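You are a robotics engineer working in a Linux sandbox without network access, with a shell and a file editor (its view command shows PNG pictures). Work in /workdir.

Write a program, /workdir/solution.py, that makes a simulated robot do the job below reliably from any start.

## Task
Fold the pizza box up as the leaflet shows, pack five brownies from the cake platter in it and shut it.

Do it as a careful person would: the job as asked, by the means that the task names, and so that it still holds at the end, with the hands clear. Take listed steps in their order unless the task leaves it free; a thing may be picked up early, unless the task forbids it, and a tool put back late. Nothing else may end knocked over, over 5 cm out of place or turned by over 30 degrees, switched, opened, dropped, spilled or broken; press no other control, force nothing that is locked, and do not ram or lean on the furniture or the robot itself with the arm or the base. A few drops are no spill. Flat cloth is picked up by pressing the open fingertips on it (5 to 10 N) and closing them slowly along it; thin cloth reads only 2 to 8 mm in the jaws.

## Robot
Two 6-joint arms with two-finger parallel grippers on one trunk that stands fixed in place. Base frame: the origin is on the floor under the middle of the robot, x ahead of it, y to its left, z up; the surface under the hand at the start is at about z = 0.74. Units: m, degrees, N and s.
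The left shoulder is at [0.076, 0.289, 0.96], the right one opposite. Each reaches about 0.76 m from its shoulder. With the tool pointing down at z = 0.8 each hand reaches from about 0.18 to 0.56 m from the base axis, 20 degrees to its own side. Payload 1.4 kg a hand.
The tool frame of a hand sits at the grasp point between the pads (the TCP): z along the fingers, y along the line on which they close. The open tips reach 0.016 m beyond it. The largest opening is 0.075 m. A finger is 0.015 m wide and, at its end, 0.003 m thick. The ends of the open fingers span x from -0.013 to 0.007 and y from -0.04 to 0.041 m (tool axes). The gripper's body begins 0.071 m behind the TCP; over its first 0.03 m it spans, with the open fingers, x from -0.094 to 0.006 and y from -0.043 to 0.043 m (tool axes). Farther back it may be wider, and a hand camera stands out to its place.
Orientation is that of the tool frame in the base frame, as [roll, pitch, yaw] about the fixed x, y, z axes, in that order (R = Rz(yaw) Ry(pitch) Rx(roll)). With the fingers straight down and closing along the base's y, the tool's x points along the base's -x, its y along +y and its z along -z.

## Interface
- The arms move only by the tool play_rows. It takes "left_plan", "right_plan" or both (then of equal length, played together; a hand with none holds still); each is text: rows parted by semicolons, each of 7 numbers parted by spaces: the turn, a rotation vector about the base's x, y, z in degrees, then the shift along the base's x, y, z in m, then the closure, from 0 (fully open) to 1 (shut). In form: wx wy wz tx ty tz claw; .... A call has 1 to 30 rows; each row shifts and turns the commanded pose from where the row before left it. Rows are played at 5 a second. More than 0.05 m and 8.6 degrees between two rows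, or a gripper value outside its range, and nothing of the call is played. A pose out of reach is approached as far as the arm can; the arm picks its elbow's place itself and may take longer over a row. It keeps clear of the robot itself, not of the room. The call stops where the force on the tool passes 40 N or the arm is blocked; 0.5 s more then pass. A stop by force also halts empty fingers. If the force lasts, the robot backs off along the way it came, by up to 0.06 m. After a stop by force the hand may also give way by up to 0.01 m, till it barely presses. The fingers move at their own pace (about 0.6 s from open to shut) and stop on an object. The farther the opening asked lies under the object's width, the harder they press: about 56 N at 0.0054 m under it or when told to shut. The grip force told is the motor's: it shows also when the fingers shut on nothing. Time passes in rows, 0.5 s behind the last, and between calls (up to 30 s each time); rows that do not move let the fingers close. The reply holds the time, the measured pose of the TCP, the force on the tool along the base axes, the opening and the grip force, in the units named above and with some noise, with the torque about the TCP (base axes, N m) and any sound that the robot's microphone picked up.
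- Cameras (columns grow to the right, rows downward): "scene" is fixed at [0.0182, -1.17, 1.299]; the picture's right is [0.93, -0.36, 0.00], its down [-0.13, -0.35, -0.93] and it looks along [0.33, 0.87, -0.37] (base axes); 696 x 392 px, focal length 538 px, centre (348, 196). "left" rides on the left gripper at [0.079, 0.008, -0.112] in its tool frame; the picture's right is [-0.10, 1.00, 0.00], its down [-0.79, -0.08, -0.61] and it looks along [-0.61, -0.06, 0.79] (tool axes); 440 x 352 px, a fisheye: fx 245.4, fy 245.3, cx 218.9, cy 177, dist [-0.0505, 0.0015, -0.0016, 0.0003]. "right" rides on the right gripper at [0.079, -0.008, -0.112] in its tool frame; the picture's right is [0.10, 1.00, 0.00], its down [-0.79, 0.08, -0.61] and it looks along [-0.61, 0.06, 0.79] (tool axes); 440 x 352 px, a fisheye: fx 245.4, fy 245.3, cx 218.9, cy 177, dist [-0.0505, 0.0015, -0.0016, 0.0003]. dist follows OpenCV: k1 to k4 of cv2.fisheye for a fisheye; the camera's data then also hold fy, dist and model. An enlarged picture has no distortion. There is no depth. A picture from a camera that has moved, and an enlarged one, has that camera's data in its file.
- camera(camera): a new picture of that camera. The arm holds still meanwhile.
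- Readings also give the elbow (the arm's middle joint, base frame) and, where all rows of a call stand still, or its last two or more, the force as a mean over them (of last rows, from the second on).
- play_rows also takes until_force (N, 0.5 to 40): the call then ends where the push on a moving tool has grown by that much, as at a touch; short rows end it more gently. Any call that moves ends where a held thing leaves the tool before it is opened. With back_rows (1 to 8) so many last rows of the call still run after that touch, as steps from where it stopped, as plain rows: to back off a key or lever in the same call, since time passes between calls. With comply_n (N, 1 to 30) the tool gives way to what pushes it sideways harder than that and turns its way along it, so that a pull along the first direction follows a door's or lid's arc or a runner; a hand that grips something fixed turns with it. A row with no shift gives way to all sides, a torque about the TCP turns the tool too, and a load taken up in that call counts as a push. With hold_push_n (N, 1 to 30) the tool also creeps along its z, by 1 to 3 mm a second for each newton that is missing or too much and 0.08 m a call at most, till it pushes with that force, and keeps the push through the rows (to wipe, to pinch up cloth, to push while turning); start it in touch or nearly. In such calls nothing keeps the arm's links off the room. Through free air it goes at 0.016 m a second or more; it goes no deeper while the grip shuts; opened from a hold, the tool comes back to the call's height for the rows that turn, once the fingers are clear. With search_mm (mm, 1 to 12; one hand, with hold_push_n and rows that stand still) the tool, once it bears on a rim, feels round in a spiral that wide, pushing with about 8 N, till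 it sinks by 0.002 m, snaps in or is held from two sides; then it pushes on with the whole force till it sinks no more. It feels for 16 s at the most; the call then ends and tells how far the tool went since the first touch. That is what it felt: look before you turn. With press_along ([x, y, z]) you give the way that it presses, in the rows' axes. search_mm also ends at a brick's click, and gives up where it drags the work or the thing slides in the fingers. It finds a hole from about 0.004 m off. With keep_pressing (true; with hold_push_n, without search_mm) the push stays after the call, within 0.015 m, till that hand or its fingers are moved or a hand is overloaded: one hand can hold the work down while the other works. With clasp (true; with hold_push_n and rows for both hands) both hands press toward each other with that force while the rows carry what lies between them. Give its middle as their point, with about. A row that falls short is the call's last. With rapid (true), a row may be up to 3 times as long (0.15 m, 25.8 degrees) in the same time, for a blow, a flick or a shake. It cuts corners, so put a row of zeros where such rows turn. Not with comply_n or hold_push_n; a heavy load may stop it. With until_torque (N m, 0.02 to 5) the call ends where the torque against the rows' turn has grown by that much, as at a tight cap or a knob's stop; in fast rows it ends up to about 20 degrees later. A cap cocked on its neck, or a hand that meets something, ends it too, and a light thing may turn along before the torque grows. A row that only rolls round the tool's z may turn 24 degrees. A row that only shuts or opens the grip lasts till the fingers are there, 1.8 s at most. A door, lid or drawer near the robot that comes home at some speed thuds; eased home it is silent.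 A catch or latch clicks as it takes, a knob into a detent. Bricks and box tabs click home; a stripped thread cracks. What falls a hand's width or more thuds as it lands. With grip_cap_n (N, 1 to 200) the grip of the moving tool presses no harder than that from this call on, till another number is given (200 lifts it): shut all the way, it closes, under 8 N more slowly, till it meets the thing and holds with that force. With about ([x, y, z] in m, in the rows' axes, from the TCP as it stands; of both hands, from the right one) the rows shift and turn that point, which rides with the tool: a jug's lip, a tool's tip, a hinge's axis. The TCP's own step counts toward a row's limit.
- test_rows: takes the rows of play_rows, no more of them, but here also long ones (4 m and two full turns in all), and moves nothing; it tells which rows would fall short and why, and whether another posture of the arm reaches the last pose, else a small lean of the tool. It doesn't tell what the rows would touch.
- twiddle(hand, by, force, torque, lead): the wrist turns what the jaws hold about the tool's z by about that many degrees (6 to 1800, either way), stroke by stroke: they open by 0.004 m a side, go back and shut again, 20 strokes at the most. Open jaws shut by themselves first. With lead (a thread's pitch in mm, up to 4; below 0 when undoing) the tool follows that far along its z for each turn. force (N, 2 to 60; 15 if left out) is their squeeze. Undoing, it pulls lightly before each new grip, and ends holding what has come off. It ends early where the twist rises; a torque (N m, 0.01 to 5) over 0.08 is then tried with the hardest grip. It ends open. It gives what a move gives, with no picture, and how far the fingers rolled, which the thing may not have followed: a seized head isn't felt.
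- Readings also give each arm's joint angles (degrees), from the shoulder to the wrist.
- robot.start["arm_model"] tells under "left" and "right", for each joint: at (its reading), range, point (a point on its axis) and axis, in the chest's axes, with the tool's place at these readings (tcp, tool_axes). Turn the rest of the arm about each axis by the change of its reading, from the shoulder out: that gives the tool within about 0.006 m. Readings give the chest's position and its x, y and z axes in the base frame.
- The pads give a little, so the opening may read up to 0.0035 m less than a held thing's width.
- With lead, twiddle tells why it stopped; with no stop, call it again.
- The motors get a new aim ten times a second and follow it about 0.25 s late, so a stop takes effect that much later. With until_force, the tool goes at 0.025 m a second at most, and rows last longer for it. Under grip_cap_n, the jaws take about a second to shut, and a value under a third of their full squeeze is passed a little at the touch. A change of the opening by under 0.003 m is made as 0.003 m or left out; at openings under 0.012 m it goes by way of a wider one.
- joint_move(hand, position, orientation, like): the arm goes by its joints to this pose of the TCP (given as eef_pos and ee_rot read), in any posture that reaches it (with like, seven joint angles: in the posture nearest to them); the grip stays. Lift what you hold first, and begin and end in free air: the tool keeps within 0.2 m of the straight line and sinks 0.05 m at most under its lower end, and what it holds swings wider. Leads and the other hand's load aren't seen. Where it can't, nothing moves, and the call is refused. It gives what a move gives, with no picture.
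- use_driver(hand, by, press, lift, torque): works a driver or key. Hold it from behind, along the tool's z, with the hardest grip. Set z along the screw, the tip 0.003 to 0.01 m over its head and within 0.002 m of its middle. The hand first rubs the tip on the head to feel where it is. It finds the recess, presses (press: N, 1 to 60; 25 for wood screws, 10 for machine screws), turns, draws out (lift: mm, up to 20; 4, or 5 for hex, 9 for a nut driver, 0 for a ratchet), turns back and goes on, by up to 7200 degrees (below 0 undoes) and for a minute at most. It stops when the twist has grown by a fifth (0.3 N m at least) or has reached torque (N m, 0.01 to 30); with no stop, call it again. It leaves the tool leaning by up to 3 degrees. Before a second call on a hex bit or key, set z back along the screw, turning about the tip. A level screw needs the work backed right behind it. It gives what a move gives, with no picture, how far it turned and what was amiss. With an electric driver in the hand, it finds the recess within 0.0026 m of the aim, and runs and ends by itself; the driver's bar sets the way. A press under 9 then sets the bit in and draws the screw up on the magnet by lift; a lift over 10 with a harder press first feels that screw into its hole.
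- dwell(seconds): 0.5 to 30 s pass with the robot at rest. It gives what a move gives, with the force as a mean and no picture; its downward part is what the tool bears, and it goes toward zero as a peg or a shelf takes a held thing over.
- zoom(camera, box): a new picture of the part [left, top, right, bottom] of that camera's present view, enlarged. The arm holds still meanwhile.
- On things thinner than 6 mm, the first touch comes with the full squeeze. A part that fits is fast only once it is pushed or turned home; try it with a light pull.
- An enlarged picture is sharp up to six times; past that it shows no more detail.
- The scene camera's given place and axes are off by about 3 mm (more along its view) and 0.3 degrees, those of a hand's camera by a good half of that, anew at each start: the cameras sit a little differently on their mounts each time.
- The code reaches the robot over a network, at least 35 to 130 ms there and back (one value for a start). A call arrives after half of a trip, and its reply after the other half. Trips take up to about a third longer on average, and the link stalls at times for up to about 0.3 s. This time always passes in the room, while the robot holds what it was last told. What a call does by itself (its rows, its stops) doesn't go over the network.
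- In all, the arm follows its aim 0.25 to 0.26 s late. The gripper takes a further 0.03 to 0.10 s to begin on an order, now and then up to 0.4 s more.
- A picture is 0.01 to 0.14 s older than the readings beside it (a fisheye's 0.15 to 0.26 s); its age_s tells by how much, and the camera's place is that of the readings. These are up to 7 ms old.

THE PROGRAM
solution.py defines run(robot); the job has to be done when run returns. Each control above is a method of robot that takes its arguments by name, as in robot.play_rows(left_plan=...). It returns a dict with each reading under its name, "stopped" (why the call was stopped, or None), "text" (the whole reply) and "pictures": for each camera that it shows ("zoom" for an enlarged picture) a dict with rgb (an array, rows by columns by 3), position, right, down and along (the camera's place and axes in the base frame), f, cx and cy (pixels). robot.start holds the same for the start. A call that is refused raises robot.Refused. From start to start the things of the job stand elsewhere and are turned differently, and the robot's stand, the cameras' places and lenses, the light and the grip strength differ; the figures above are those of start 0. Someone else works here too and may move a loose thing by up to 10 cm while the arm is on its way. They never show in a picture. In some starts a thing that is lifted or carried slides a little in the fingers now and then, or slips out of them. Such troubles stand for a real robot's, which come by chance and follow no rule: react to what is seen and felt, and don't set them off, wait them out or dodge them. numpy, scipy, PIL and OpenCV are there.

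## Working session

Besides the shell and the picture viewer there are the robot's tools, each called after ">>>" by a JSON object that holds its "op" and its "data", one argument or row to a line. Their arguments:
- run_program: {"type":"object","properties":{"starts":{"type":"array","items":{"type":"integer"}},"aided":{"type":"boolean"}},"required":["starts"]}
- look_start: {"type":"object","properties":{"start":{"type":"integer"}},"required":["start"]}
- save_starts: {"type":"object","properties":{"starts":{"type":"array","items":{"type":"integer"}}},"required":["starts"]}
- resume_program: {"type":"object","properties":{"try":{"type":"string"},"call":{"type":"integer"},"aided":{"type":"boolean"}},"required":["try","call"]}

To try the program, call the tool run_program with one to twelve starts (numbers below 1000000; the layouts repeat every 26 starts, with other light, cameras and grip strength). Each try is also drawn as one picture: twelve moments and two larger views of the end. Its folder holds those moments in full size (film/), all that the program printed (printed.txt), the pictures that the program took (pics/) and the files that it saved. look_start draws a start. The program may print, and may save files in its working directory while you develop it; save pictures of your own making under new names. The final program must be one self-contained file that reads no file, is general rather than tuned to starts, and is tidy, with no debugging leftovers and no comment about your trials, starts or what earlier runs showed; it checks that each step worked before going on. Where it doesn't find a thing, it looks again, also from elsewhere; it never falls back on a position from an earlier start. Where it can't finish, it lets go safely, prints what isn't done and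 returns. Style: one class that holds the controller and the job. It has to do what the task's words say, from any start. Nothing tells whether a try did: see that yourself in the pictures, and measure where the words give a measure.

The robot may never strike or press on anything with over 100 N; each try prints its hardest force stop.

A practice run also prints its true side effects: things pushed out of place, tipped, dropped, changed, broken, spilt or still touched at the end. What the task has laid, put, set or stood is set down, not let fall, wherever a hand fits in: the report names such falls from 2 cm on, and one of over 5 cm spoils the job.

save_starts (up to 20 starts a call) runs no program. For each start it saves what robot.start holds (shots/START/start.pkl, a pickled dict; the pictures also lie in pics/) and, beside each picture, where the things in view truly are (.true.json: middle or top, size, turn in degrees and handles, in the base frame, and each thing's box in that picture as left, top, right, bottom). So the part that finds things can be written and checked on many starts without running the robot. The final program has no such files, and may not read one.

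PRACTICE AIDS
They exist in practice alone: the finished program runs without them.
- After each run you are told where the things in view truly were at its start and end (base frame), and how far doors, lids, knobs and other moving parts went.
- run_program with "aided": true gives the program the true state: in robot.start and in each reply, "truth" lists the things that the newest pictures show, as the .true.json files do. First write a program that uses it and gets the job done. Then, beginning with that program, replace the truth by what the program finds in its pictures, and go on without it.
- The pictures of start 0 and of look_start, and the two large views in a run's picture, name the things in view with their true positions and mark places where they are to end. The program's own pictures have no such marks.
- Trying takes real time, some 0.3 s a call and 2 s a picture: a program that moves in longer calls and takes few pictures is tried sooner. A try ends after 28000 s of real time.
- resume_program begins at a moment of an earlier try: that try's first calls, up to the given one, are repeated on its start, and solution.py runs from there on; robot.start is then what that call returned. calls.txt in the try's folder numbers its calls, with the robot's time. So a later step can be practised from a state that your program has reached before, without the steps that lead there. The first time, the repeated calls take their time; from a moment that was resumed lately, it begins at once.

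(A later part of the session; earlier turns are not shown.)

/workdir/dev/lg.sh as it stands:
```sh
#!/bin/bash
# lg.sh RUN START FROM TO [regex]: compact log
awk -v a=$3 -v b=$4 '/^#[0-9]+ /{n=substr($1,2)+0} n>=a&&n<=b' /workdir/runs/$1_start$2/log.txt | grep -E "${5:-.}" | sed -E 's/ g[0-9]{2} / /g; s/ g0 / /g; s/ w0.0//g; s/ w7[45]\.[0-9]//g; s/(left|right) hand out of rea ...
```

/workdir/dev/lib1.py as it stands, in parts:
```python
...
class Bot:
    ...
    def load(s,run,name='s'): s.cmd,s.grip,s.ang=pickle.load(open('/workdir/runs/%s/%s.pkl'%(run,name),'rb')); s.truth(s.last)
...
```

>>> {"op": "run_program", "data": {
  "starts": [21,3,5,7,8,23,13,0],
  "aided": true
}}

```text
start 21: the program ran to its end; ended at 70 s after 40 calls; force stops 0; side effects: bake box is still touched; bake box front is still touched; picture: runs/062_start21/film.png
truly, at the start (base frame, m): pizza box middle [0.449, -0.026, 0.741], turned -179.0 degrees; brownie middle [0.664, -0.017, 0.757], turned -92.0 degrees; pizza box inside top [0.449, -0.028, 0.743], turned -179.0 degrees; brownie middle [0.666, 0.06, 0.757], turned -87.0 degrees; brownie middle [0.665, -0.25, 0.757], turned -87.0 degrees; brownie middle [0.665, -0.095, 0.757], turned -91.0 degrees; brownie middle [0.666, -0.172, 0.757], turned -88.0 degrees; pizza box right back ear middle [0.328, -0.154, 0.741], turned to 0.0 degrees (shut 90.0, open 0.0); pizza box right front ear middle [0.326, 0.1, 0.741], turned to -0.0 degrees (shut 90.0, open 0.0); pizza box right lid wing middle [0.339, -0.28, 0.741], turned to 0.0 degrees (shut 90.0, open 0.0); pizza box right side middle [0.327, -0.028, 0.741], turned to 0.0 degrees (shut 90.0, open 0.0); pizza box back wall middle [0.45, -0.154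, 0.741], turned to -0.0 degrees (shut 90.0, open 0.0); pizza box front wall middle [0.448, 0.101, 0.741], turned to -0.0 degrees (shut 90.0, open 0.0); pizza box wall top middle [0.447, 0.13, 0.741], turned to -0.0 degrees (shut 90.0, open 0.0); pizza box lid middle [0.451, -0.276, 0.741], turned to 0.0 degrees (shut 90.0, open 0.0); pizza box inner wall middle [0.447, 0.158, 0.741], turned to 0.0 degrees (shut 90.0, open 0.0)
truly, at the end (base frame, m): pizza box middle [0.449, -0.027, 0.741], turned -180.0 degrees; brownie middle [0.664, -0.017, 0.757], turned -92.0 degrees; pizza box inside top [0.449, -0.029, 0.743], turned -180.0 degrees; brownie middle [0.666, 0.06, 0.757], turned -87.0 degrees; brownie middle [0.665, -0.25, 0.757], turned -87.0 degrees; brownie middle [0.665, -0.095, 0.757], turned -91.0 degrees; brownie middle [0.666, -0.172, 0.757], turned -88.0 degrees; pizza box wall top middle [0.449, 0.068, 0.795], turned to 46.1 degrees (shut 90.0, open 0.0); pizza box front wall middle [0.449, 0.073, 0.767], turned to 93.7 degrees (shut 90.0, open 0.0); pizza box inner wall middle [0.449, 0.045, 0.811], turned to 5.5 degrees (shut 90.0, open 0.0); pizza box back wall middle [0.45, -0.154, 0.741], turned to 0.0 degrees (shut 90.0, open 0.0); pizza box right back ear middle [0.328, -0.155, 0.742], turned to 0.0 degrees (shut 90.0, open 0.0); pizza box right side middle [0.327, -0.028, 0.742], turned to 0.0 degrees (shut 90.0, open 0.0); pizza box right front ear middle [0.327, 0.1, 0.742], turned to 0.0 degrees (shut 90.0, open 0.0); pizza box left front ear middle [0.571, 0.101, 0.742], turned to 0.0 degrees (shut 90.0, open 0.0); pizza box left back ear middle [0.572, -0.153, 0.742], turned to 0.1 degrees (shut 90.0, open 0.0)
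truly, parts that move: pizza box right back ear turns from 90 (shut) to 0 (open) degrees: 0 at the start, 0 to 0 on the way, 0 at the end; pizza box right front ear turns from 90 (shut) to 0 (open) degrees: -0 at the start, -0 to -0 on the way, 0 at the end; pizza box right lid wing turns from 90 (shut) to 0 (open) degrees: 0 at the start, 0 to 0 on the way, 0 at the end; pizza box right side turns from 90 (shut) to 0 (open) degrees: 0 at the start, 0 to 0 on the way, 0 at the end; pizza box back wall turns from 90 (shut) to 0 (open) degrees: -0 at the start, -0 to -0 on the way, 0 at the end; pizza box front wall turns from 90 (shut) to 0 (open) degrees: -0 at the start, -0 to 93.7 on the way, 93.7 at the end; pizza box wall top turns from 90 (shut) to 0 (open) degrees: -0 at the start, -0 to 58.8 on the way, 46.1 at the end; pizza box lid turns from 90 (shut) to 0 (open) degrees: 0 at the start, 0 to 0 on the way, -0 at the end
stage1 #15 t22; pinch #26 t46; hook #38 t66; MARK end #40 t70 FW=94 WT=46 IW=6;

start 3: the program ran to its end; ended at 90 s after 49 calls; force stops 0; side effects: bake box is still touched; bake box front is still touched; picture: runs/062_start3/film.png
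truly, at the start (base frame, m): pizza box middle [0.379, -0.087, 0.741], turned 165.0 degrees; brownie middle [0.616, 0.11, 0.757], turned -87.0 degrees; pizza box inside top [0.379, -0.089, 0.743], turned 165.0 degrees; brownie middle [0.615, -0.2, 0.757], turned -87.0 degrees; brownie middle [0.615, -0.045, 0.757], turned -91.0 degrees; brownie middle [0.614, 0.033, 0.757], turned -92.0 degrees; brownie middle [0.616, -0.122, 0.757], turned -88.0 degrees; pizza box back wall middle [0.346, -0.21, 0.741], turned to -0.0 degrees (shut 90.0, open 0.0); pizza box right front ear middle [0.295, 0.068, 0.741], turned to -0.0 degrees (shut 90.0, open 0.0); pizza box lid middle [0.314, -0.328, 0.741], turned to -0.0 degrees (shut 90.0, open 0.0); pizza box right back ear middle [0.228, -0.177, 0.741], turned to 0.0 degrees (shut 90.0, open 0.0); pizza box inner wall middle [0.428, 0.091, 0.741], turned to 0.0 degrees (shut 90.0, open 0.0); pizza box wall top middle [0.42, 0.064, 0.741], turned to -0.0 degrees (shut 90.0, open 0.0); pizza box front wall middle [0.413, 0.036, 0.741], turned to -0.0 degrees (shut 90.0, open 0.0); pizza box left back ear middle [0.464, -0.242, 0.741], turned to 0.0 degrees (shut 90.0, open 0.0); pizza box right lid wing middle [0.205, -0.302, 0.741], turned to 0.0 degrees (shut 90.0, open 0.0)
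truly, at the end (base frame, m): pizza box middle [0.372, -0.017, 0.741], turned 166.0 degrees; brownie middle [0.616, 0.11, 0.757], turned -87.0 degrees; pizza box inside top [0.371, -0.019, 0.743], turned 166.0 degrees; brownie middle [0.615, -0.2, 0.757], turned -87.0 degrees; brownie middle [0.615, -0.045, 0.757], turned -91.0 degrees; brownie middle [0.614, 0.033, 0.757], turned -92.0 degrees; brownie middle [0.616, -0.122, 0.757], turned -88.0 degrees; pizza box wall top middle [0.395, 0.078, 0.795], turned to 48.7 degrees (shut 90.0, open 0.0); pizza box front wall middle [0.396, 0.081, 0.767], turned to 90.5 degrees (shut 90.0, open 0.0); pizza box inner wall middle [0.39, 0.056, 0.812], turned to 3.8 degrees (shut 90.0, open 0.0); pizza box back wall middle [0.341, -0.141, 0.741], turned to 0.0 degrees (shut 90.0, open 0.0); pizza box right back ear middle [0.223, -0.111, 0.742], turned to 0.0 degrees (shut 90.0, open 0.0); pizza box right front ear middle [0.284, 0.136, 0.742], turned to 0.1 degrees (shut 90.0, open 0.0); pizza box right side middle [0.253, 0.012, 0.742], turned to 0.0 degrees (shut 90.0, open 0.0); pizza box left front ear middle [0.521, 0.077, 0.742], turned to 0.0 degrees (shut 90.0, open 0.0); pizza box left back ear middle [0.46, -0.17, 0.742], turned to 0.0 degrees (shut 90.0, open 0.0)
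truly, parts that move: pizza box back wall turns from 90 (shut) to 0 (open) degrees: -0 at the start, -0 to 0.1 on the way, 0 at the end; pizza box right front ear turns from 90 (shut) to 0 (open) degrees: -0 at the start, -0 to 0.1 on the way, 0.1 at the end; pizza box lid turns from 90 (shut) to 0 (open) degrees: -0 at the start, -0 to -0 on the way, -0 at the end; pizza box right back ear turns from 90 (shut) to 0 (open) degrees: 0 at the start, 0 to 0 on the way, 0 at the end; pizza box inner wall turns from 90 (shut) to 0 (open) degrees: 0 at the start, -0.1 to 15.4 on the way, 3.8 at the end; pizza box wall top turns from 90 (shut) to 0 (open) degrees: -0 at the start, -0 to 63.7 on the way, 48.7 at the end; pizza box front wall turns from 90 (shut) to 0 (open) degrees: -0 at the start, -0 to 90.5 on the way, 90.5 at the end; pizza box left back ear turns from 90 (shut) to 0 (open) degrees: 0 at the start, 0 to 0 on the way, 0 at the end
stage1 #15 t22; pinch #27 t47; hook #47 t85; MARK end #49 t90 IW=4 WT=49 FW=90;

start 5: the program ran to its end; ended at 88 s after 49 calls; force stops 0; side effects: bake box is still touched; bake box roll is still touched; picture: runs/062_start5/film.png
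truly, at the start (base frame, m): pizza box middle [0.426, -0.003, 0.741], turned -179.0 degrees; brownie middle [0.616, 0.11, 0.757], turned -87.0 degrees; pizza box inside top [0.426, -0.005, 0.743], turned -179.0 degrees; brownie middle [0.616, -0.122, 0.757], turned -88.0 degrees; brownie middle [0.615, -0.2, 0.757], turned -87.0 degrees; brownie middle [0.614, 0.033, 0.757], turned -92.0 degrees; brownie middle [0.615, -0.045, 0.757], turned -91.0 degrees; pizza box right back ear middle [0.307, -0.133, 0.741], turned to 0.0 degrees (shut 90.0, open 0.0); pizza box right front ear middle [0.3, 0.121, 0.741], turned to -0.0 degrees (shut 90.0, open 0.0); pizza box right lid wing middle [0.32, -0.259, 0.741], turned to 0.0 degrees (shut 90.0, open 0.0); pizza box right side middle [0.303, -0.006, 0.741], turned to 0.0 degrees (shut 90.0, open 0.0); pizza box back wall middle [0.429, -0.13, 0.741], turned to -0.0 degrees (shut 90.0, open 0.0); pizza box lid middle [0.432, -0.252, 0.741], turned to 0.0 degrees (shut 90.0, open 0.0); pizza box front wall middle [0.422, 0.124, 0.741], turned to -0.0 degrees (shut 90.0, open 0.0); pizza box wall top middle [0.422, 0.153, 0.741], turned to -0.0 degrees (shut 90.0, open 0.0); pizza box inner wall middle [0.421, 0.181, 0.741], turned to 0.0 degrees (shut 90.0, open 0.0)
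truly, at the end (base frame, m): pizza box middle [0.426, -0.002, 0.741], turned -179.0 degrees; brownie middle [0.616, 0.11, 0.757], turned -87.0 degrees; pizza box inside top [0.426, -0.003, 0.743], turned -179.0 degrees; brownie middle [0.616, -0.122, 0.757], turned -88.0 degrees; brownie middle [0.615, -0.2, 0.757], turned -87.0 degrees; brownie middle [0.614, 0.033, 0.757], turned -92.0 degrees; brownie middle [0.615, -0.045, 0.757], turned -91.0 degrees; pizza box wall top middle [0.423, 0.099, 0.795], turned to 51.3 degrees (shut 90.0, open 0.0); pizza box inner wall middle [0.424, 0.077, 0.812], turned to 3.2 degrees (shut 90.0, open 0.0); pizza box front wall middle [0.423, 0.101, 0.767], turned to 87.7 degrees (shut 90.0, open 0.0); pizza box back wall middle [0.429, -0.129, 0.741], turned to 0.0 degrees (shut 90.0, open 0.0); pizza box right back ear middle [0.307, -0.131, 0.742], turned to 0.0 degrees (shut 90.0, open 0.0); pizza box right front ear middle [0.301, 0.123, 0.742], turned to 0.0 degrees (shut 90.0, open 0.0); pizza box right side middle [0.304, -0.005, 0.742], turned to 0.0 degrees (shut 90.0, open 0.0); pizza box left back ear middle [0.551, -0.126, 0.742], turned to 0.0 degrees (shut 90.0, open 0.0); pizza box left front ear middle [0.545, 0.129, 0.742], turned to 0.0 degrees (shut 90.0, open 0.0)
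truly, parts that move: pizza box right back ear turns from 90 (shut) to 0 (open) degrees: 0 at the start, 0 to 0 on the way, 0 at the end; pizza box right front ear turns from 90 (shut) to 0 (open) degrees: -0 at the start, -0 to -0 on the way, 0 at the end; pizza box right lid wing turns from 90 (shut) to 0 (open) degrees: 0 at the start, 0 to 0 on the way, 0 at the end; pizza box right side turns from 90 (shut) to 0 (open) degrees: 0 at the start, 0 to 0 on the way, 0 at the end; pizza box back wall turns from 90 (shut) to 0 (open) degrees: -0 at the start, -0 to -0 on the way, 0 at the end; pizza box lid turns from 90 (shut) to 0 (open) degrees: 0 at the start, 0 to 0 on the way, -0 at the end; pizza box front wall turns from 90 (shut) to 0 (open) degrees: -0 at the start, -0.1 to 87.7 on the way, 87.7 at the end; pizza box wall top turns from 90 (shut) to 0 (open) degrees: -0 at the start, -0 to 62.8 on the way, 51.3 at the end
stage1 #15 t22; pinch #37 t66; hook #47 t84; MARK end #49 t88 FW=88 WT=51 IW=3;

start 7: the program ran to its end; ended at 90 s after 46 calls; force stops 0; side effects: bake box is still touched; bake box front is still touched; picture: runs/062_start7/film.png
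truly, at the start (base frame, m): pizza box middle [0.446, 0.147, 0.741], turned 180.0 degrees; brownie middle [0.666, -0.022, 0.757], turned -88.0 degrees; pizza box inside top [0.446, 0.145, 0.743], turned 180.0 degrees; brownie middle [0.664, 0.133, 0.757], turned -92.0 degrees; brownie middle [0.666, 0.21, 0.757], turned -87.0 degrees; brownie middle [0.665, -0.1, 0.757], turned -87.0 degrees; brownie middle [0.665, 0.055, 0.757], turned -91.0 degrees; pizza box right front ear middle [0.325, 0.275, 0.741], turned to -0.0 degrees (shut 90.0, open 0.0); pizza box right lid wing middle [0.334, -0.105, 0.741], turned to 0.0 degrees (shut 90.0, open 0.0); pizza box right side middle [0.324, 0.147, 0.741], turned to 0.0 degrees (shut 90.0, open 0.0); pizza box right back ear middle [0.324, 0.021, 0.741], turned to 0.0 degrees (shut 90.0, open 0.0); pizza box front wall middle [0.447, 0.274, 0.741], turned to -0.0 degrees (shut 90.0, open 0.0); pizza box wall top middle [0.447, 0.303, 0.741], turned to -0.0 degrees (shut 90.0, open 0.0); pizza box inner wall middle [0.447, 0.332, 0.741], turned to 0.0 degrees (shut 90.0, open 0.0); pizza box lid middle [0.446, -0.102, 0.741], turned to 0.0 degrees (shut 90.0, open 0.0); pizza box back wall middle [0.446, 0.02, 0.741], turned to -0.0 degrees (shut 90.0, open 0.0)
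truly, at the end (base frame, m): pizza box middle [0.448, 0.147, 0.741], turned 179.0 degrees; brownie middle [0.666, -0.022, 0.757], turned -88.0 degrees; pizza box inside top [0.448, 0.145, 0.743], turned 179.0 degrees; brownie middle [0.664, 0.133, 0.757], turned -92.0 degrees; brownie middle [0.666, 0.21, 0.757], turned -87.0 degrees; brownie middle [0.665, -0.1, 0.757], turned -87.0 degrees; brownie middle [0.665, 0.055, 0.757], turned -91.0 degrees; pizza box wall top middle [0.449, 0.247, 0.795], turned to 45.9 degrees (shut 90.0, open 0.0); pizza box front wall middle [0.449, 0.249, 0.767], turned to 89.4 degrees (shut 90.0, open 0.0); pizza box inner wall middle [0.448, 0.225, 0.813], turned to 4.7 degrees (shut 90.0, open 0.0); pizza box back wall middle [0.446, 0.02, 0.742], turned to 0.0 degrees (shut 90.0, open 0.0); pizza box right back ear middle [0.324, 0.022, 0.742], turned to 0.6 degrees (shut 90.0, open 0.0); pizza box right front ear middle [0.327, 0.276, 0.742], turned to 0.0 degrees (shut 90.0, open 0.0); pizza box right side middle [0.325, 0.148, 0.742], turned to 0.0 degrees (shut 90.0, open 0.0); pizza box left front ear middle [0.571, 0.273, 0.742], turned to -0.0 degrees (shut 90.0, open 0.0); pizza box left back ear middle [0.568, 0.019, 0.742], turned to 0.6 degrees (shut 90.0, open 0.0)
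truly, parts that move: pizza box right front ear turns from 90 (shut) to 0 (open) degrees: -0 at the start, -0 to -0 on the way, 0 at the end; pizza box right lid wing turns from 90 (shut) to 0 (open) degrees: 0 at the start, 0 to 0 on the way, 0 at the end; pizza box right side turns from 90 (shut) to 0 (open) degrees: 0 at the start, 0 to 0 on the way, 0 at the end; pizza box right back ear turns from 90 (shut) to 0 (open) degrees: 0 at the start, 0 to 0.6 on the way, 0.6 at the end; pizza box front wall turns from 90 (shut) to 0 (open) degrees: -0 at the start, -0.1 to 89.4 on the way, 89.4 at the end; pizza box wall top turns from 90 (shut) to 0 (open) degrees: -0 at the start, -0 to 61.2 on the way, 45.9 at the end; pizza box inner wall turns from 90 (shut) to 0 (open) degrees: 0 at the start, -0.1 to 16.4 on the way, 4.7 at the end; pizza box lid turns from 90 (shut) to 0 (open) degrees: 0 at the start, 0 to 0 on the way, -0 at the end
stage1 #15 t24; pinch #34 t66; hook #44 t85; MARK end #46 t90 FW=89 WT=46 IW=5;

start 8: the program ran to its end; ended at 85 s after 47 calls; force stops 0; side effects: bake box is still touched; bake box inner is still touched; picture: runs/062_start8/film.png
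truly, at the start (base frame, m): pizza box middle [0.287, -0.085, 0.741], turned 171.0 degrees; brownie middle [0.514, -0.017, 0.757], turned -92.0 degrees; pizza box inside top [0.286, -0.087, 0.743], turned 171.0 degrees; brownie middle [0.515, -0.095, 0.757], turned -91.0 degrees; brownie middle [0.516, 0.06, 0.757], turned -87.0 degrees; brownie middle [0.516, -0.172, 0.757], turned -88.0 degrees; brownie middle [0.515, -0.25, 0.757], turned -87.0 degrees; pizza box wall top middle [0.311, 0.069, 0.741], turned to -0.0 degrees (shut 90.0, open 0.0); pizza box front wall middle [0.306, 0.04, 0.741], turned to -0.0 degrees (shut 90.0, open 0.0); pizza box inner wall middle [0.315, 0.097, 0.741], turned to 0.0 degrees (shut 90.0, open 0.0); pizza box right front ear middle [0.186, 0.06, 0.741], turned to -0.0 degrees (shut 90.0, open 0.0); pizza box left front ear middle [0.427, 0.022, 0.741], turned to -0.0 degrees (shut 90.0, open 0.0); pizza box right side middle [0.166, -0.066, 0.741], turned to 0.0 degrees (shut 90.0, open 0.0); pizza box back wall middle [0.267, -0.211, 0.741], turned to -0.0 degrees (shut 90.0, open 0.0); pizza box left side middle [0.407, -0.104, 0.741], turned to 0.0 degrees (shut 90.0, open 0.0); pizza box left back ear middle [0.387, -0.23, 0.741], turned to 0.0 degrees (shut 90.0, open 0.0)
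truly, at the end (base frame, m): pizza box middle [0.274, -0.174, 0.747], turned 171.0 degrees; brownie middle [0.514, -0.017, 0.757], turned -92.0 degrees; pizza box inside top [0.274, -0.176, 0.748], turned 171.0 degrees; brownie middle [0.515, -0.095, 0.757], turned -91.0 degrees; brownie middle [0.516, 0.06, 0.757], turned -87.0 degrees; brownie middle [0.516, -0.172, 0.757], turned -88.0 degrees; brownie middle [0.515, -0.25, 0.757], turned -87.0 degrees; pizza box inner wall middle [0.301, 0.001, 0.78], turned to 8.4 degrees (shut 90.0, open 0.0); pizza box wall top middle [0.297, -0.021, 0.764], turned to 16.5 degrees (shut 90.0, open 0.0); pizza box front wall middle [0.293, -0.049, 0.757], turned to 8.6 degrees (shut 90.0, open 0.0); pizza box right side middle [0.154, -0.156, 0.747], turned to -0.0 degrees (shut 90.0, open 0.0); pizza box back wall middle [0.255, -0.3, 0.742], turned to 2.6 degrees (shut 90.0, open 0.0); pizza box right front ear middle [0.173, -0.03, 0.753], turned to 0.0 degrees (shut 90.0, open 0.0); pizza box left side middle [0.395, -0.192, 0.747], turned to 0.0 degrees (shut 90.0, open 0.0); pizza box left front ear middle [0.414, -0.067, 0.753], turned to 0.0 degrees (shut 90.0, open 0.0); pizza box right back ear middle [0.135, -0.281, 0.742], turned to 2.4 degrees (shut 90.0, open 0.0)
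truly, parts that move: pizza box wall top turns from 90 (shut) to 0 (open) degrees: -0 at the start, -0 to 27.4 on the way, 16.5 at the end; pizza box front wall turns from 90 (shut) to 0 (open) degrees: -0 at the start, -0.1 to 8.6 on the way, 8.6 at the end; pizza box inner wall turns from 90 (shut) to 0 (open) degrees: 0 at the start, 0 to 17.4 on the way, 8.4 at the end; pizza box right front ear turns from 90 (shut) to 0 (open) degrees: -0 at the start, -0 to -0 on the way, 0 at the end; pizza box left front ear turns from 90 (shut) to 0 (open) degrees: -0 at the start, -0 to -0 on the way, 0 at the end; pizza box right side turns from 90 (shut) to 0 (open) degrees: 0 at the start, 0 to 0 on the way, -0 at the end; pizza box back wall turns from 90 (shut) to 0 (open) degrees: -0 at the start, -0 to 2.6 on the way, 2.6 at the end; pizza box left side turns from 90 (shut) to 0 (open) degrees: 0 at the start, 0 to 0 on the way, 0 at the end
stage1 #15 t21; pinch #35 t64; hook #45 t81; MARK end #47 t85 WT=16 FW=9 IW=8 BW=3 nBE=2;

start 23: the program ran to its end; ended at 14 s after 12 calls; force stops 0; side effects: none; picture: runs/062_start23/film.png
truly, at the start (base frame, m): pizza box middle [0.452, 0.036, 0.741], turned 173.0 degrees; brownie middle [0.664, 0.133, 0.757], turned -92.0 degrees; pizza box inside top [0.451, 0.034, 0.743], turned 173.0 degrees; brownie middle [0.665, 0.055, 0.757], turned -91.0 degrees; brownie middle [0.666, -0.022, 0.757], turned -88.0 degrees; brownie middle [0.666, 0.21, 0.757], turned -87.0 degrees; brownie middle [0.665, -0.1, 0.757], turned -87.0 degrees; pizza box right front ear middle [0.345, 0.176, 0.741], turned to -0.0 degrees (shut 90.0, open 0.0); pizza box right back ear middle [0.316, -0.076,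 0.741], turned to 0.0 degrees (shut 90.0, open 0.0); pizza box right side middle [0.33, 0.05, 0.741], turned to 0.0 degrees (shut 90.0, open 0.0); pizza box right lid wing middle [0.311, -0.202, 0.741], turned to 0.0 degrees (shut 90.0, open 0.0); pizza box front wall middle [0.466, 0.162, 0.741], turned to -0.0 degrees (shut 90.0, open 0.0); pizza box wall top middle [0.47, 0.191, 0.741], turned to -0.0 degrees (shut 90.0, open 0.0); pizza box inner wall middle [0.473, 0.219, 0.741], turned to 0.0 degrees (shut 90.0, open 0.0); pizza box back wall middle [0.437, -0.091, 0.741], turned to -0.0 degrees (shut 90.0, open 0.0); pizza box lid middle [0.423, -0.212, 0.741], turned to 0.0 degrees (shut 90.0, open 0.0)
truly, at the end (base frame, m): pizza box middle [0.452, 0.036, 0.741], turned 173.0 degrees; brownie middle [0.664, 0.133, 0.757], turned -92.0 degrees; pizza box inside top [0.451, 0.034, 0.743], turned 173.0 degrees; brownie middle [0.665, 0.055, 0.757], turned -91.0 degrees; brownie middle [0.666, -0.022, 0.757], turned -88.0 degrees; brownie middle [0.666, 0.21, 0.757], turned -87.0 degrees; brownie middle [0.665, -0.1, 0.757], turned -87.0 degrees; pizza box right front ear middle [0.345, 0.176, 0.741], turned to -0.0 degrees (shut 90.0, open 0.0); pizza box wall top middle [0.47, 0.191, 0.741], turned to -0.0 degrees (shut 90.0, open 0.0); pizza box front wall middle [0.466, 0.162, 0.741], turned to -0.0 degrees (shut 90.0, open 0.0); pizza box inner wall middle [0.473, 0.219, 0.741], turned to 0.0 degrees (shut 90.0, open 0.0); pizza box right side middle [0.33, 0.05, 0.741], turned to 0.0 degrees (shut 90.0, open 0.0); pizza box left front ear middle [0.587, 0.148, 0.741], turned to -0.0 degrees (shut 90.0, open 0.0); pizza box lid flap middle [0.409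, -0.329, 0.741], turned to 0.0 degrees (shut 90.0, open 0.0); pizza box left side middle [0.573, 0.022, 0.741], turned to 0.0 degrees (shut 90.0, open 0.0); pizza box right lid wing middle [0.311, -0.202, 0.741], turned to 0.0 degrees (shut 90.0, open 0.0)
truly, parts that move: pizza box right front ear turns from 90 (shut) to 0 (open) degrees: -0 at the start, -0 to -0 on the way, -0 at the end; pizza box right back ear turns from 90 (shut) to 0 (open) degrees: 0 at the start, 0 to 0 on the way, 0 at the end; pizza box right side turns from 90 (shut) to 0 (open) degrees: 0 at the start, 0 to 0 on the way, 0 at the end; pizza box right lid wing turns from 90 (shut) to 0 (open) degrees: 0 at the start, 0 to 0 on the way, 0 at the end; pizza box front wall turns from 90 (shut) to 0 (open) degrees: -0 at the start, -0 to -0 on the way, -0 at the end; pizza box wall top turns from 90 (shut) to 0 (open) degrees: -0 at the start, -0 to -0 on the way, -0 at the end; pizza box inner wall turns from 90 (shut) to 0 (open) degrees: 0 at the start, 0 to 0 on the way, 0 at the end; pizza box back wall turns from 90 (shut) to 0 (open) degrees: -0 at the start, -0 to -0 on the way, -0 at the end
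GIVEUP the box is not to be seen
MARK end #12 t14 ;

start 13: the program ran to its end; ended at 120 s after 66 calls; force stops 0; side effects: bake box is still touched; bake box roll is still touched; picture: runs/062_start13/film.png
truly, at the start (base frame, m): pizza box middle [0.476, -0.11, 0.741], turned 174.0 degrees; brownie middle [0.716, -0.172, 0.757], turned -88.0 degrees; pizza box inside top [0.475, -0.112, 0.743], turned 174.0 degrees; brownie middle [0.714, -0.017, 0.757], turned -92.0 degrees; brownie middle [0.715, -0.25, 0.757], turned -87.0 degrees; brownie middle [0.716, 0.06, 0.757], turned -87.0 degrees; brownie middle [0.715, -0.095, 0.757], turned -91.0 degrees; pizza box right back ear middle [0.342, -0.224, 0.741], turned to 0.0 degrees (shut 90.0, open 0.0); pizza box right side middle [0.354, -0.098, 0.741], turned to 0.0 degrees (shut 90.0, open 0.0); pizza box right lid wing middle [0.339, -0.351, 0.741], turned to 0.0 degrees (shut 90.0, open 0.0); pizza box back wall middle [0.463, -0.237, 0.741], turned to -0.0 degrees (shut 90.0, open 0.0); pizza box right front ear middle [0.367, 0.029, 0.741], turned to -0.0 degrees (shut 90.0, open 0.0); pizza box lid middle [0.451, -0.358, 0.741], turned to 0.0 degrees (shut 90.0, open 0.0); pizza box inner wall middle [0.494, 0.074, 0.741], turned to 0.0 degrees (shut 90.0, open 0.0); pizza box wall top middle [0.491, 0.045, 0.741], turned to -0.0 degrees (shut 90.0, open 0.0); pizza box front wall middle [0.488, 0.017, 0.741], turned to -0.0 degrees (shut 90.0, open 0.0)
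truly, at the end (base frame, m): pizza box middle [0.411, -0.033, 0.741], turned 179.0 degrees; brownie middle [0.716, -0.172, 0.757], turned -88.0 degrees; pizza box inside top [0.411, -0.035, 0.743], turned 179.0 degrees; brownie middle [0.714, -0.017, 0.757], turned -92.0 degrees; brownie middle [0.715, -0.25, 0.757], turned -87.0 degrees; brownie middle [0.716, 0.06, 0.757], turned -87.0 degrees; brownie middle [0.715, -0.095, 0.757], turned -91.0 degrees; pizza box wall top middle [0.413, 0.071, 0.795], turned to 52.4 degrees (shut 90.0, open 0.0); pizza box inner wall middle [0.412, 0.049, 0.813], turned to 1.5 degrees (shut 90.0, open 0.0); pizza box front wall middle [0.413, 0.071, 0.767], turned to 84.9 degrees (shut 90.0, open 0.0); pizza box back wall middle [0.408, -0.16, 0.742], turned to 0.0 degrees (shut 90.0, open 0.0); pizza box right back ear middle [0.286, -0.157, 0.742], turned to 0.0 degrees (shut 90.0, open 0.0); pizza box right side middle [0.289, -0.031, 0.742], turned to 0.0 degrees (shut 90.0, open 0.0); pizza box right front ear middle [0.291, 0.097, 0.742], turned to -0.0 degrees (shut 90.0, open 0.0); pizza box left front ear middle [0.535, 0.092, 0.742], turned to 0.1 degrees (shut 90.0, open 0.0); pizza box left back ear middle [0.53, -0.162, 0.742], turned to 0.0 degrees (shut 90.0, open 0.0)
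truly, parts that move: pizza box right back ear turns from 90 (shut) to 0 (open) degrees: 0 at the start, 0 to 0 on the way, 0 at the end; pizza box right side turns from 90 (shut) to 0 (open) degrees: 0 at the start, 0 to 0 on the way, 0 at the end; pizza box right lid wing turns from 90 (shut) to 0 (open) degrees: 0 at the start, 0 to 0 on the way, 0 at the end; pizza box back wall turns from 90 (shut) to 0 (open) degrees: -0 at the start, -0 to -0 on the way, 0 at the end; pizza box right front ear turns from 90 (shut) to 0 (open) degrees: -0 at the start, -0 to -0 on the way, -0 at the end; pizza box lid turns from 90 (shut) to 0 (open) degrees: 0 at the start, 0 to 0 on the way, -0 at the end; pizza box inner wall turns from 90 (shut) to 0 (open) degrees: 0 at the start, -1.1 to 13.7 on the way, 1.5 at the end; pizza box wall top turns from 90 (shut) to 0 (open) degrees: -0 at the start, -0 to 69.8 on the way, 52.4 at the end
stage1 #15 t21; pinch #52 t95; hook #64 t116; MARK end #66 t120 WT=52 FW=85;

start 0: the program ran to its end; ended at 71 s after 39 calls; force stops 0; side effects: bake box is still touched; bake box front is still touched; bake box roll is still touched; picture: runs/062_start0/film.png
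truly, at the start (base frame, m): pizza box middle [0.428, -0.04, 0.741], turned -177.0 degrees; brownie middle [0.615, -0.2, 0.757], turned -87.0 degrees; pizza box inside top [0.428, -0.041, 0.743], turned -177.0 degrees; brownie middle [0.616, -0.122, 0.757], turned -88.0 degrees; brownie middle [0.614, 0.033, 0.757], turned -92.0 degrees; brownie middle [0.616, 0.11, 0.757], turned -87.0 degrees; brownie middle [0.615, -0.045, 0.757], turned -91.0 degrees; pizza box right front ear middle [0.299, 0.081, 0.741], turned to -0.0 degrees (shut 90.0, open 0.0); pizza box right back ear middle [0.313, -0.173, 0.741], turned to 0.0 degrees (shut 90.0, open 0.0); pizza box right lid wing middle [0.33, -0.298, 0.741], turned to 0.0 degrees (shut 90.0, open 0.0); pizza box back wall middle [0.435, -0.167, 0.741], turned to -0.0 degrees (shut 90.0, open 0.0); pizza box front wall middle [0.421, 0.088, 0.741], turned to -0.0 degrees (shut 90.0, open 0.0); pizza box wall top middle [0.42, 0.116, 0.741], turned to -0.0 degrees (shut 90.0, open 0.0); pizza box inner wall middle [0.418, 0.145, 0.741], turned to 0.0 degrees (shut 90.0, open 0.0); pizza box lid middle [0.441, -0.289, 0.741], turned to 0.0 degrees (shut 90.0, open 0.0); pizza box right side middle [0.306, -0.046, 0.741], turned to 0.0 degrees (shut 90.0, open 0.0)
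truly, at the end (base frame, m): pizza box middle [0.428, -0.04, 0.741], turned -177.0 degrees; brownie middle [0.615, -0.2, 0.757], turned -87.0 degrees; pizza box inside top [0.428, -0.042, 0.743], turned -177.0 degrees; brownie middle [0.616, -0.122, 0.757], turned -88.0 degrees; brownie middle [0.614, 0.033, 0.757], turned -92.0 degrees; brownie middle [0.616, 0.11, 0.757], turned -87.0 degrees; brownie middle [0.615, -0.045, 0.757], turned -91.0 degrees; pizza box wall top middle [0.423, 0.059, 0.795], turned to 45.5 degrees (shut 90.0, open 0.0); pizza box front wall middle [0.423, 0.062, 0.767], turned to 90.0 degrees (shut 90.0, open 0.0); pizza box inner wall middle [0.424, 0.037, 0.813], turned to 4.9 degrees (shut 90.0, open 0.0); pizza box back wall middle [0.435, -0.167, 0.741], turned to 0.0 degrees (shut 90.0, open 0.0); pizza box right back ear middle [0.313, -0.173, 0.742], turned to 0.0 degrees (shut 90.0, open 0.0); pizza box right front ear middle [0.3, 0.081, 0.742], turned to 0.0 degrees (shut 90.0, open 0.0); pizza box right side middle [0.306, -0.046, 0.742], turned to 0.0 degrees (shut 90.0, open 0.0); pizza box left front ear middle [0.544, 0.094, 0.742], turned to 0.0 degrees (shut 90.0, open 0.0); pizza box left back ear middle [0.557, -0.16, 0.742], turned to 0.0 degrees (shut 90.0, open 0.0)
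truly, parts that move: pizza box right front ear turns from 90 (shut) to 0 (open) degrees: -0 at the start, -0 to -0 on the way, 0 at the end; pizza box right back ear turns from 90 (shut) to 0 (open) degrees: 0 at the start, 0 to 0 on the way, 0 at the end; pizza box right lid wing turns from 90 (shut) to 0 (open) degrees: 0 at the start, 0 to 0 on the way, 0 at the end; pizza box back wall turns from 90 (shut) to 0 (open) degrees: -0 at the start, -0 to -0 on the way, 0 at the end; pizza box front wall turns from 90 (shut) to 0 (open) degrees: -0 at the start, -0.1 to 90 on the way, 90 at the end; pizza box wall top turns from 90 (shut) to 0 (open) degrees: -0 at the start, -0 to 59.5 on the way, 45.5 at the end; pizza box inner wall turns from 90 (shut) to 0 (open) degrees: 0 at the start, -0.1 to 16.6 on the way, 4.9 at the end; pizza box lid turns from 90 (shut) to 0 (open) degrees: 0 at the start, 0 to 0 on the way, -0 at the end
stage1 #15 t22; pinch #25 t45; hook #37 t66; MARK end #39 t71 FW=90 WT=46 IW=5;
```

```bash
cd /workdir; for s in 21 3 5 7 8 13 0; do echo -n "$s: "; grep -E "pinch|stroke" runs/062_start$s/log.txt | grep -v -E "SEE|PLAN|MARK" | sed -E 's/ t[0-9]+ (pinch|stroke):[0-9]+//; s/ B([0-9]+),(-?[0-9]+),[-0-9.]+/ B\2/; s/ F[-0-9,]+//; s/^#[0-9]+ //; s/\|l -?[0-9]+,([0-9]+,-?[0-9]+) w0.0 g[0-9]+/@\1/; s/\|l [-0-9,]+ //; s/ w7[345].*//' | grep -E "=|g[1-9]|@" | tr '\n' ';' | sed -E 's/ +/ /g' | cut -c1-400; echo; done; cat /tmp/evo19.log
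```

```text
21: B-24 w69.5 g10 ;B-26 IW=17 WT=28 w60.9 g5 ;IW=2 WT=9;IW=10 WT=19 @203,18 ;IW=17 WT=59 FW=9 @164,58 ;FW=0 IW=4 WT=46 @106,59 ; @171,6 ;WT=55 IW=6 FW=2 @155,-0 ;B-27 WT=46 FW=94 @98,50 ;

3: B-85 w67.5 g7 ;B-87 IW=15 WT=29 w59.4 g7 ;IW=1 WT=10;IW=8 WT=20 FW=3 @198,21 ;IW=15 WT=64 FW=8 @160,57 ;FW=0 IW=2 WT=51 @108,59 ;WT=48 @169,1 ;WT=56 IW=4 FW=1 @150,0 ;WT=49 FW=90 @98,50 ;

5: B-2 w72.6 g4 ;B-2 IW=15 WT=29 w58.9 g5 ;IW=-0 WT=8;B1 w65.9 g8 ;B-1 IW=15 WT=36 w54.8 g6 ;IW=1 WT=13;IW=8 WT=25 FW=1 @199,21 ;B-2 IW=15 WT=63 FW=10 @162,57 ;FW=3 IW=2 WT=45 @110,63 ;WT=44 @171,7 ;IW=4 WT=57 FW=0 @158,4 ;WT=51 IW=3 FW=88 @98,55 ;

7: B148 w70.4 g7 ;B150 w68.6 g5 ;B149 IW=16 WT=29 w60.8 g6 ;IW=2 WT=9;IW=8 WT=18 FW=3 @202,22 ;IW=16 WT=61 FW=8 @164,58 ;FW=0 IW=3 WT=48 @111,61 ;WT=45 @172,4 ;WT=55 IW=5 FW=3 @154,3 ;B147 WT=46 FW=89 @100,53 ;

8: B-83 w68.9 g3 ;B-81 w66.4 g21 ;B-82 IW=17 WT=27 w58.7 g7 ;IW=2 WT=8;B-111 tilt2 IW=4 WT=9 BW=1 FW=1 nBE=1 @178,26 ;B-116 BW=0 @143,52 ; @103,59 ; @172,5 ;B-136 FW=0 @149,2 ;B-174 tilt3 IW=8 WT=16 FW=9 BW=3 nBE=2 @100,46 ;

13: B-19 w66.0 g9 ;B-26 WT=7 IW=-1 w50.8 g0 ;B-24 w68.2 g5 ;B-24 w66.8 g4 ;B-27 IW=14 WT=32 w53.0 g7 ;B-28 IW=-1 WT=11;IW=6 WT=23 @205,20 ;IW=13 WT=70 FW=8 @160,58 ;FW=0 WT=45 IW=-1 @105,63 ;IW=1 WT=48 FW=2 @172,10 ;IW=2 WT=59 FW=-0 @160,5 ;B-33 WT=52 FW=85 @99,56 ;

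0: B-38 w67.7 g6 ;B-39 IW=16 WT=28 w59.8 g7 ;IW=2 WT=9;IW=9 WT=19 FW=1 @203,19 ;IW=17 WT=60 FW=9 @165,58 ;FW=0 IW=3 WT=48 @113,62 ;WT=45 @170,4 ;WT=55 IW=6 FW=3 @154,1 ;B-40 WT=46 FW=90 @101,51 ;

[('A', np.float64(3.0)), ('A', np.float64(6.0)), ('A', np.float64(5.0)), ('m', np.float64(6.0)), ('B', np.float64(0.0)), ('B', np.float64(5.0)), ('R', np.float64(5.0)), ('R', np.float64(7.0))] [0.5 0.7 1.2 1.5 0.2]
```

```bash
cd /workdir; W=170 dev/lg.sh 062 8 35 43; python3 - <<'E'
import pickle
T=pickle.load(open('/workdir/runs/062_start8/trace.pkl','rb'))
for n,name,k,r in T:
    if n in (41,42): print(n,name,r.get('left_eef_pos'),r.get('left_ee_rot'),r.get('left_contact_force'),r.get('text','')[:0])
E
```

```text
#35 pinch SEE l ok 0.84 102 est 278,-85,-9.1 WT~1(8)±2 IW~8(2)±3
MARK pinch #35 WT=8 IW=2
PLAN arrange s12 - l
#36 arrange |l -7,222,59 F1,-0,0 
#37 arrange SEE l ok 0.70 59 est 279,-87,-9.1 WT~1(8)±2 IW~8(2)±2
#38 brace |r -14,-76,23 F0,-1,1 
#39 brace |r -17,-78,10 F-0,1,1 OOR robot 0.006
#40 brace SEE l ok 0.84 58 est 280,-89,-8.9 WT~1(8)±2 IW~7(2)±3
#41 steps |l -8,220,11 F-0,0,2 
#42 stroke B284,-111,-9.0 tilt2 IW=4 WT=9 BW=1 FW=1 nBE=1 |l -8,178,26 F0,0,-1 
#43 stroke B284,-116,-9.0 BW=0 |l -6,143,52 F-1,1,0 
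41 play_rows [0.3113, 0.1401, 0.7617] [-140.0, 3.1, 170.9] [-0.1, 0.2, 1.5] 
42 play_rows [0.305, 0.0933, 0.7811] [-157.0, 3.0, 170.5] [0.2, 0.1, -0.6] 
```

```bash
cd /workdir; wc -l src/*.py; tail -n 15 /tmp/evo19.log; ps aux | grep s19 | head
```

```text
  364 src/a_head.py
  244 src/b_see.py
  185 src/c_move.py
  169 src/d_job.py
  211 src/e_two.py
   84 src/f_wall.py
  200 src/g_lid.py
  167 src/h_pack.py
   91 src/i_shut.py
    4 src/z_run.py
 1719 total
[('A', np.float64(3.0)), ('A', np.float64(6.0)), ('A', np.float64(5.0)), ('m', np.float64(6.0)), ('B', np.float64(0.0)), ('B', np.float64(5.0)), ('R', np.float64(5.0)), ('R', np.float64(7.0))] [0.5 0.7 1.2 1.5 0.2]
0 79s [0.5 0.6 1.  2.2 0.2]
agent     7880  0.0  0.0   4320  2648 ?        S    08:52   0:00 grep s19
```

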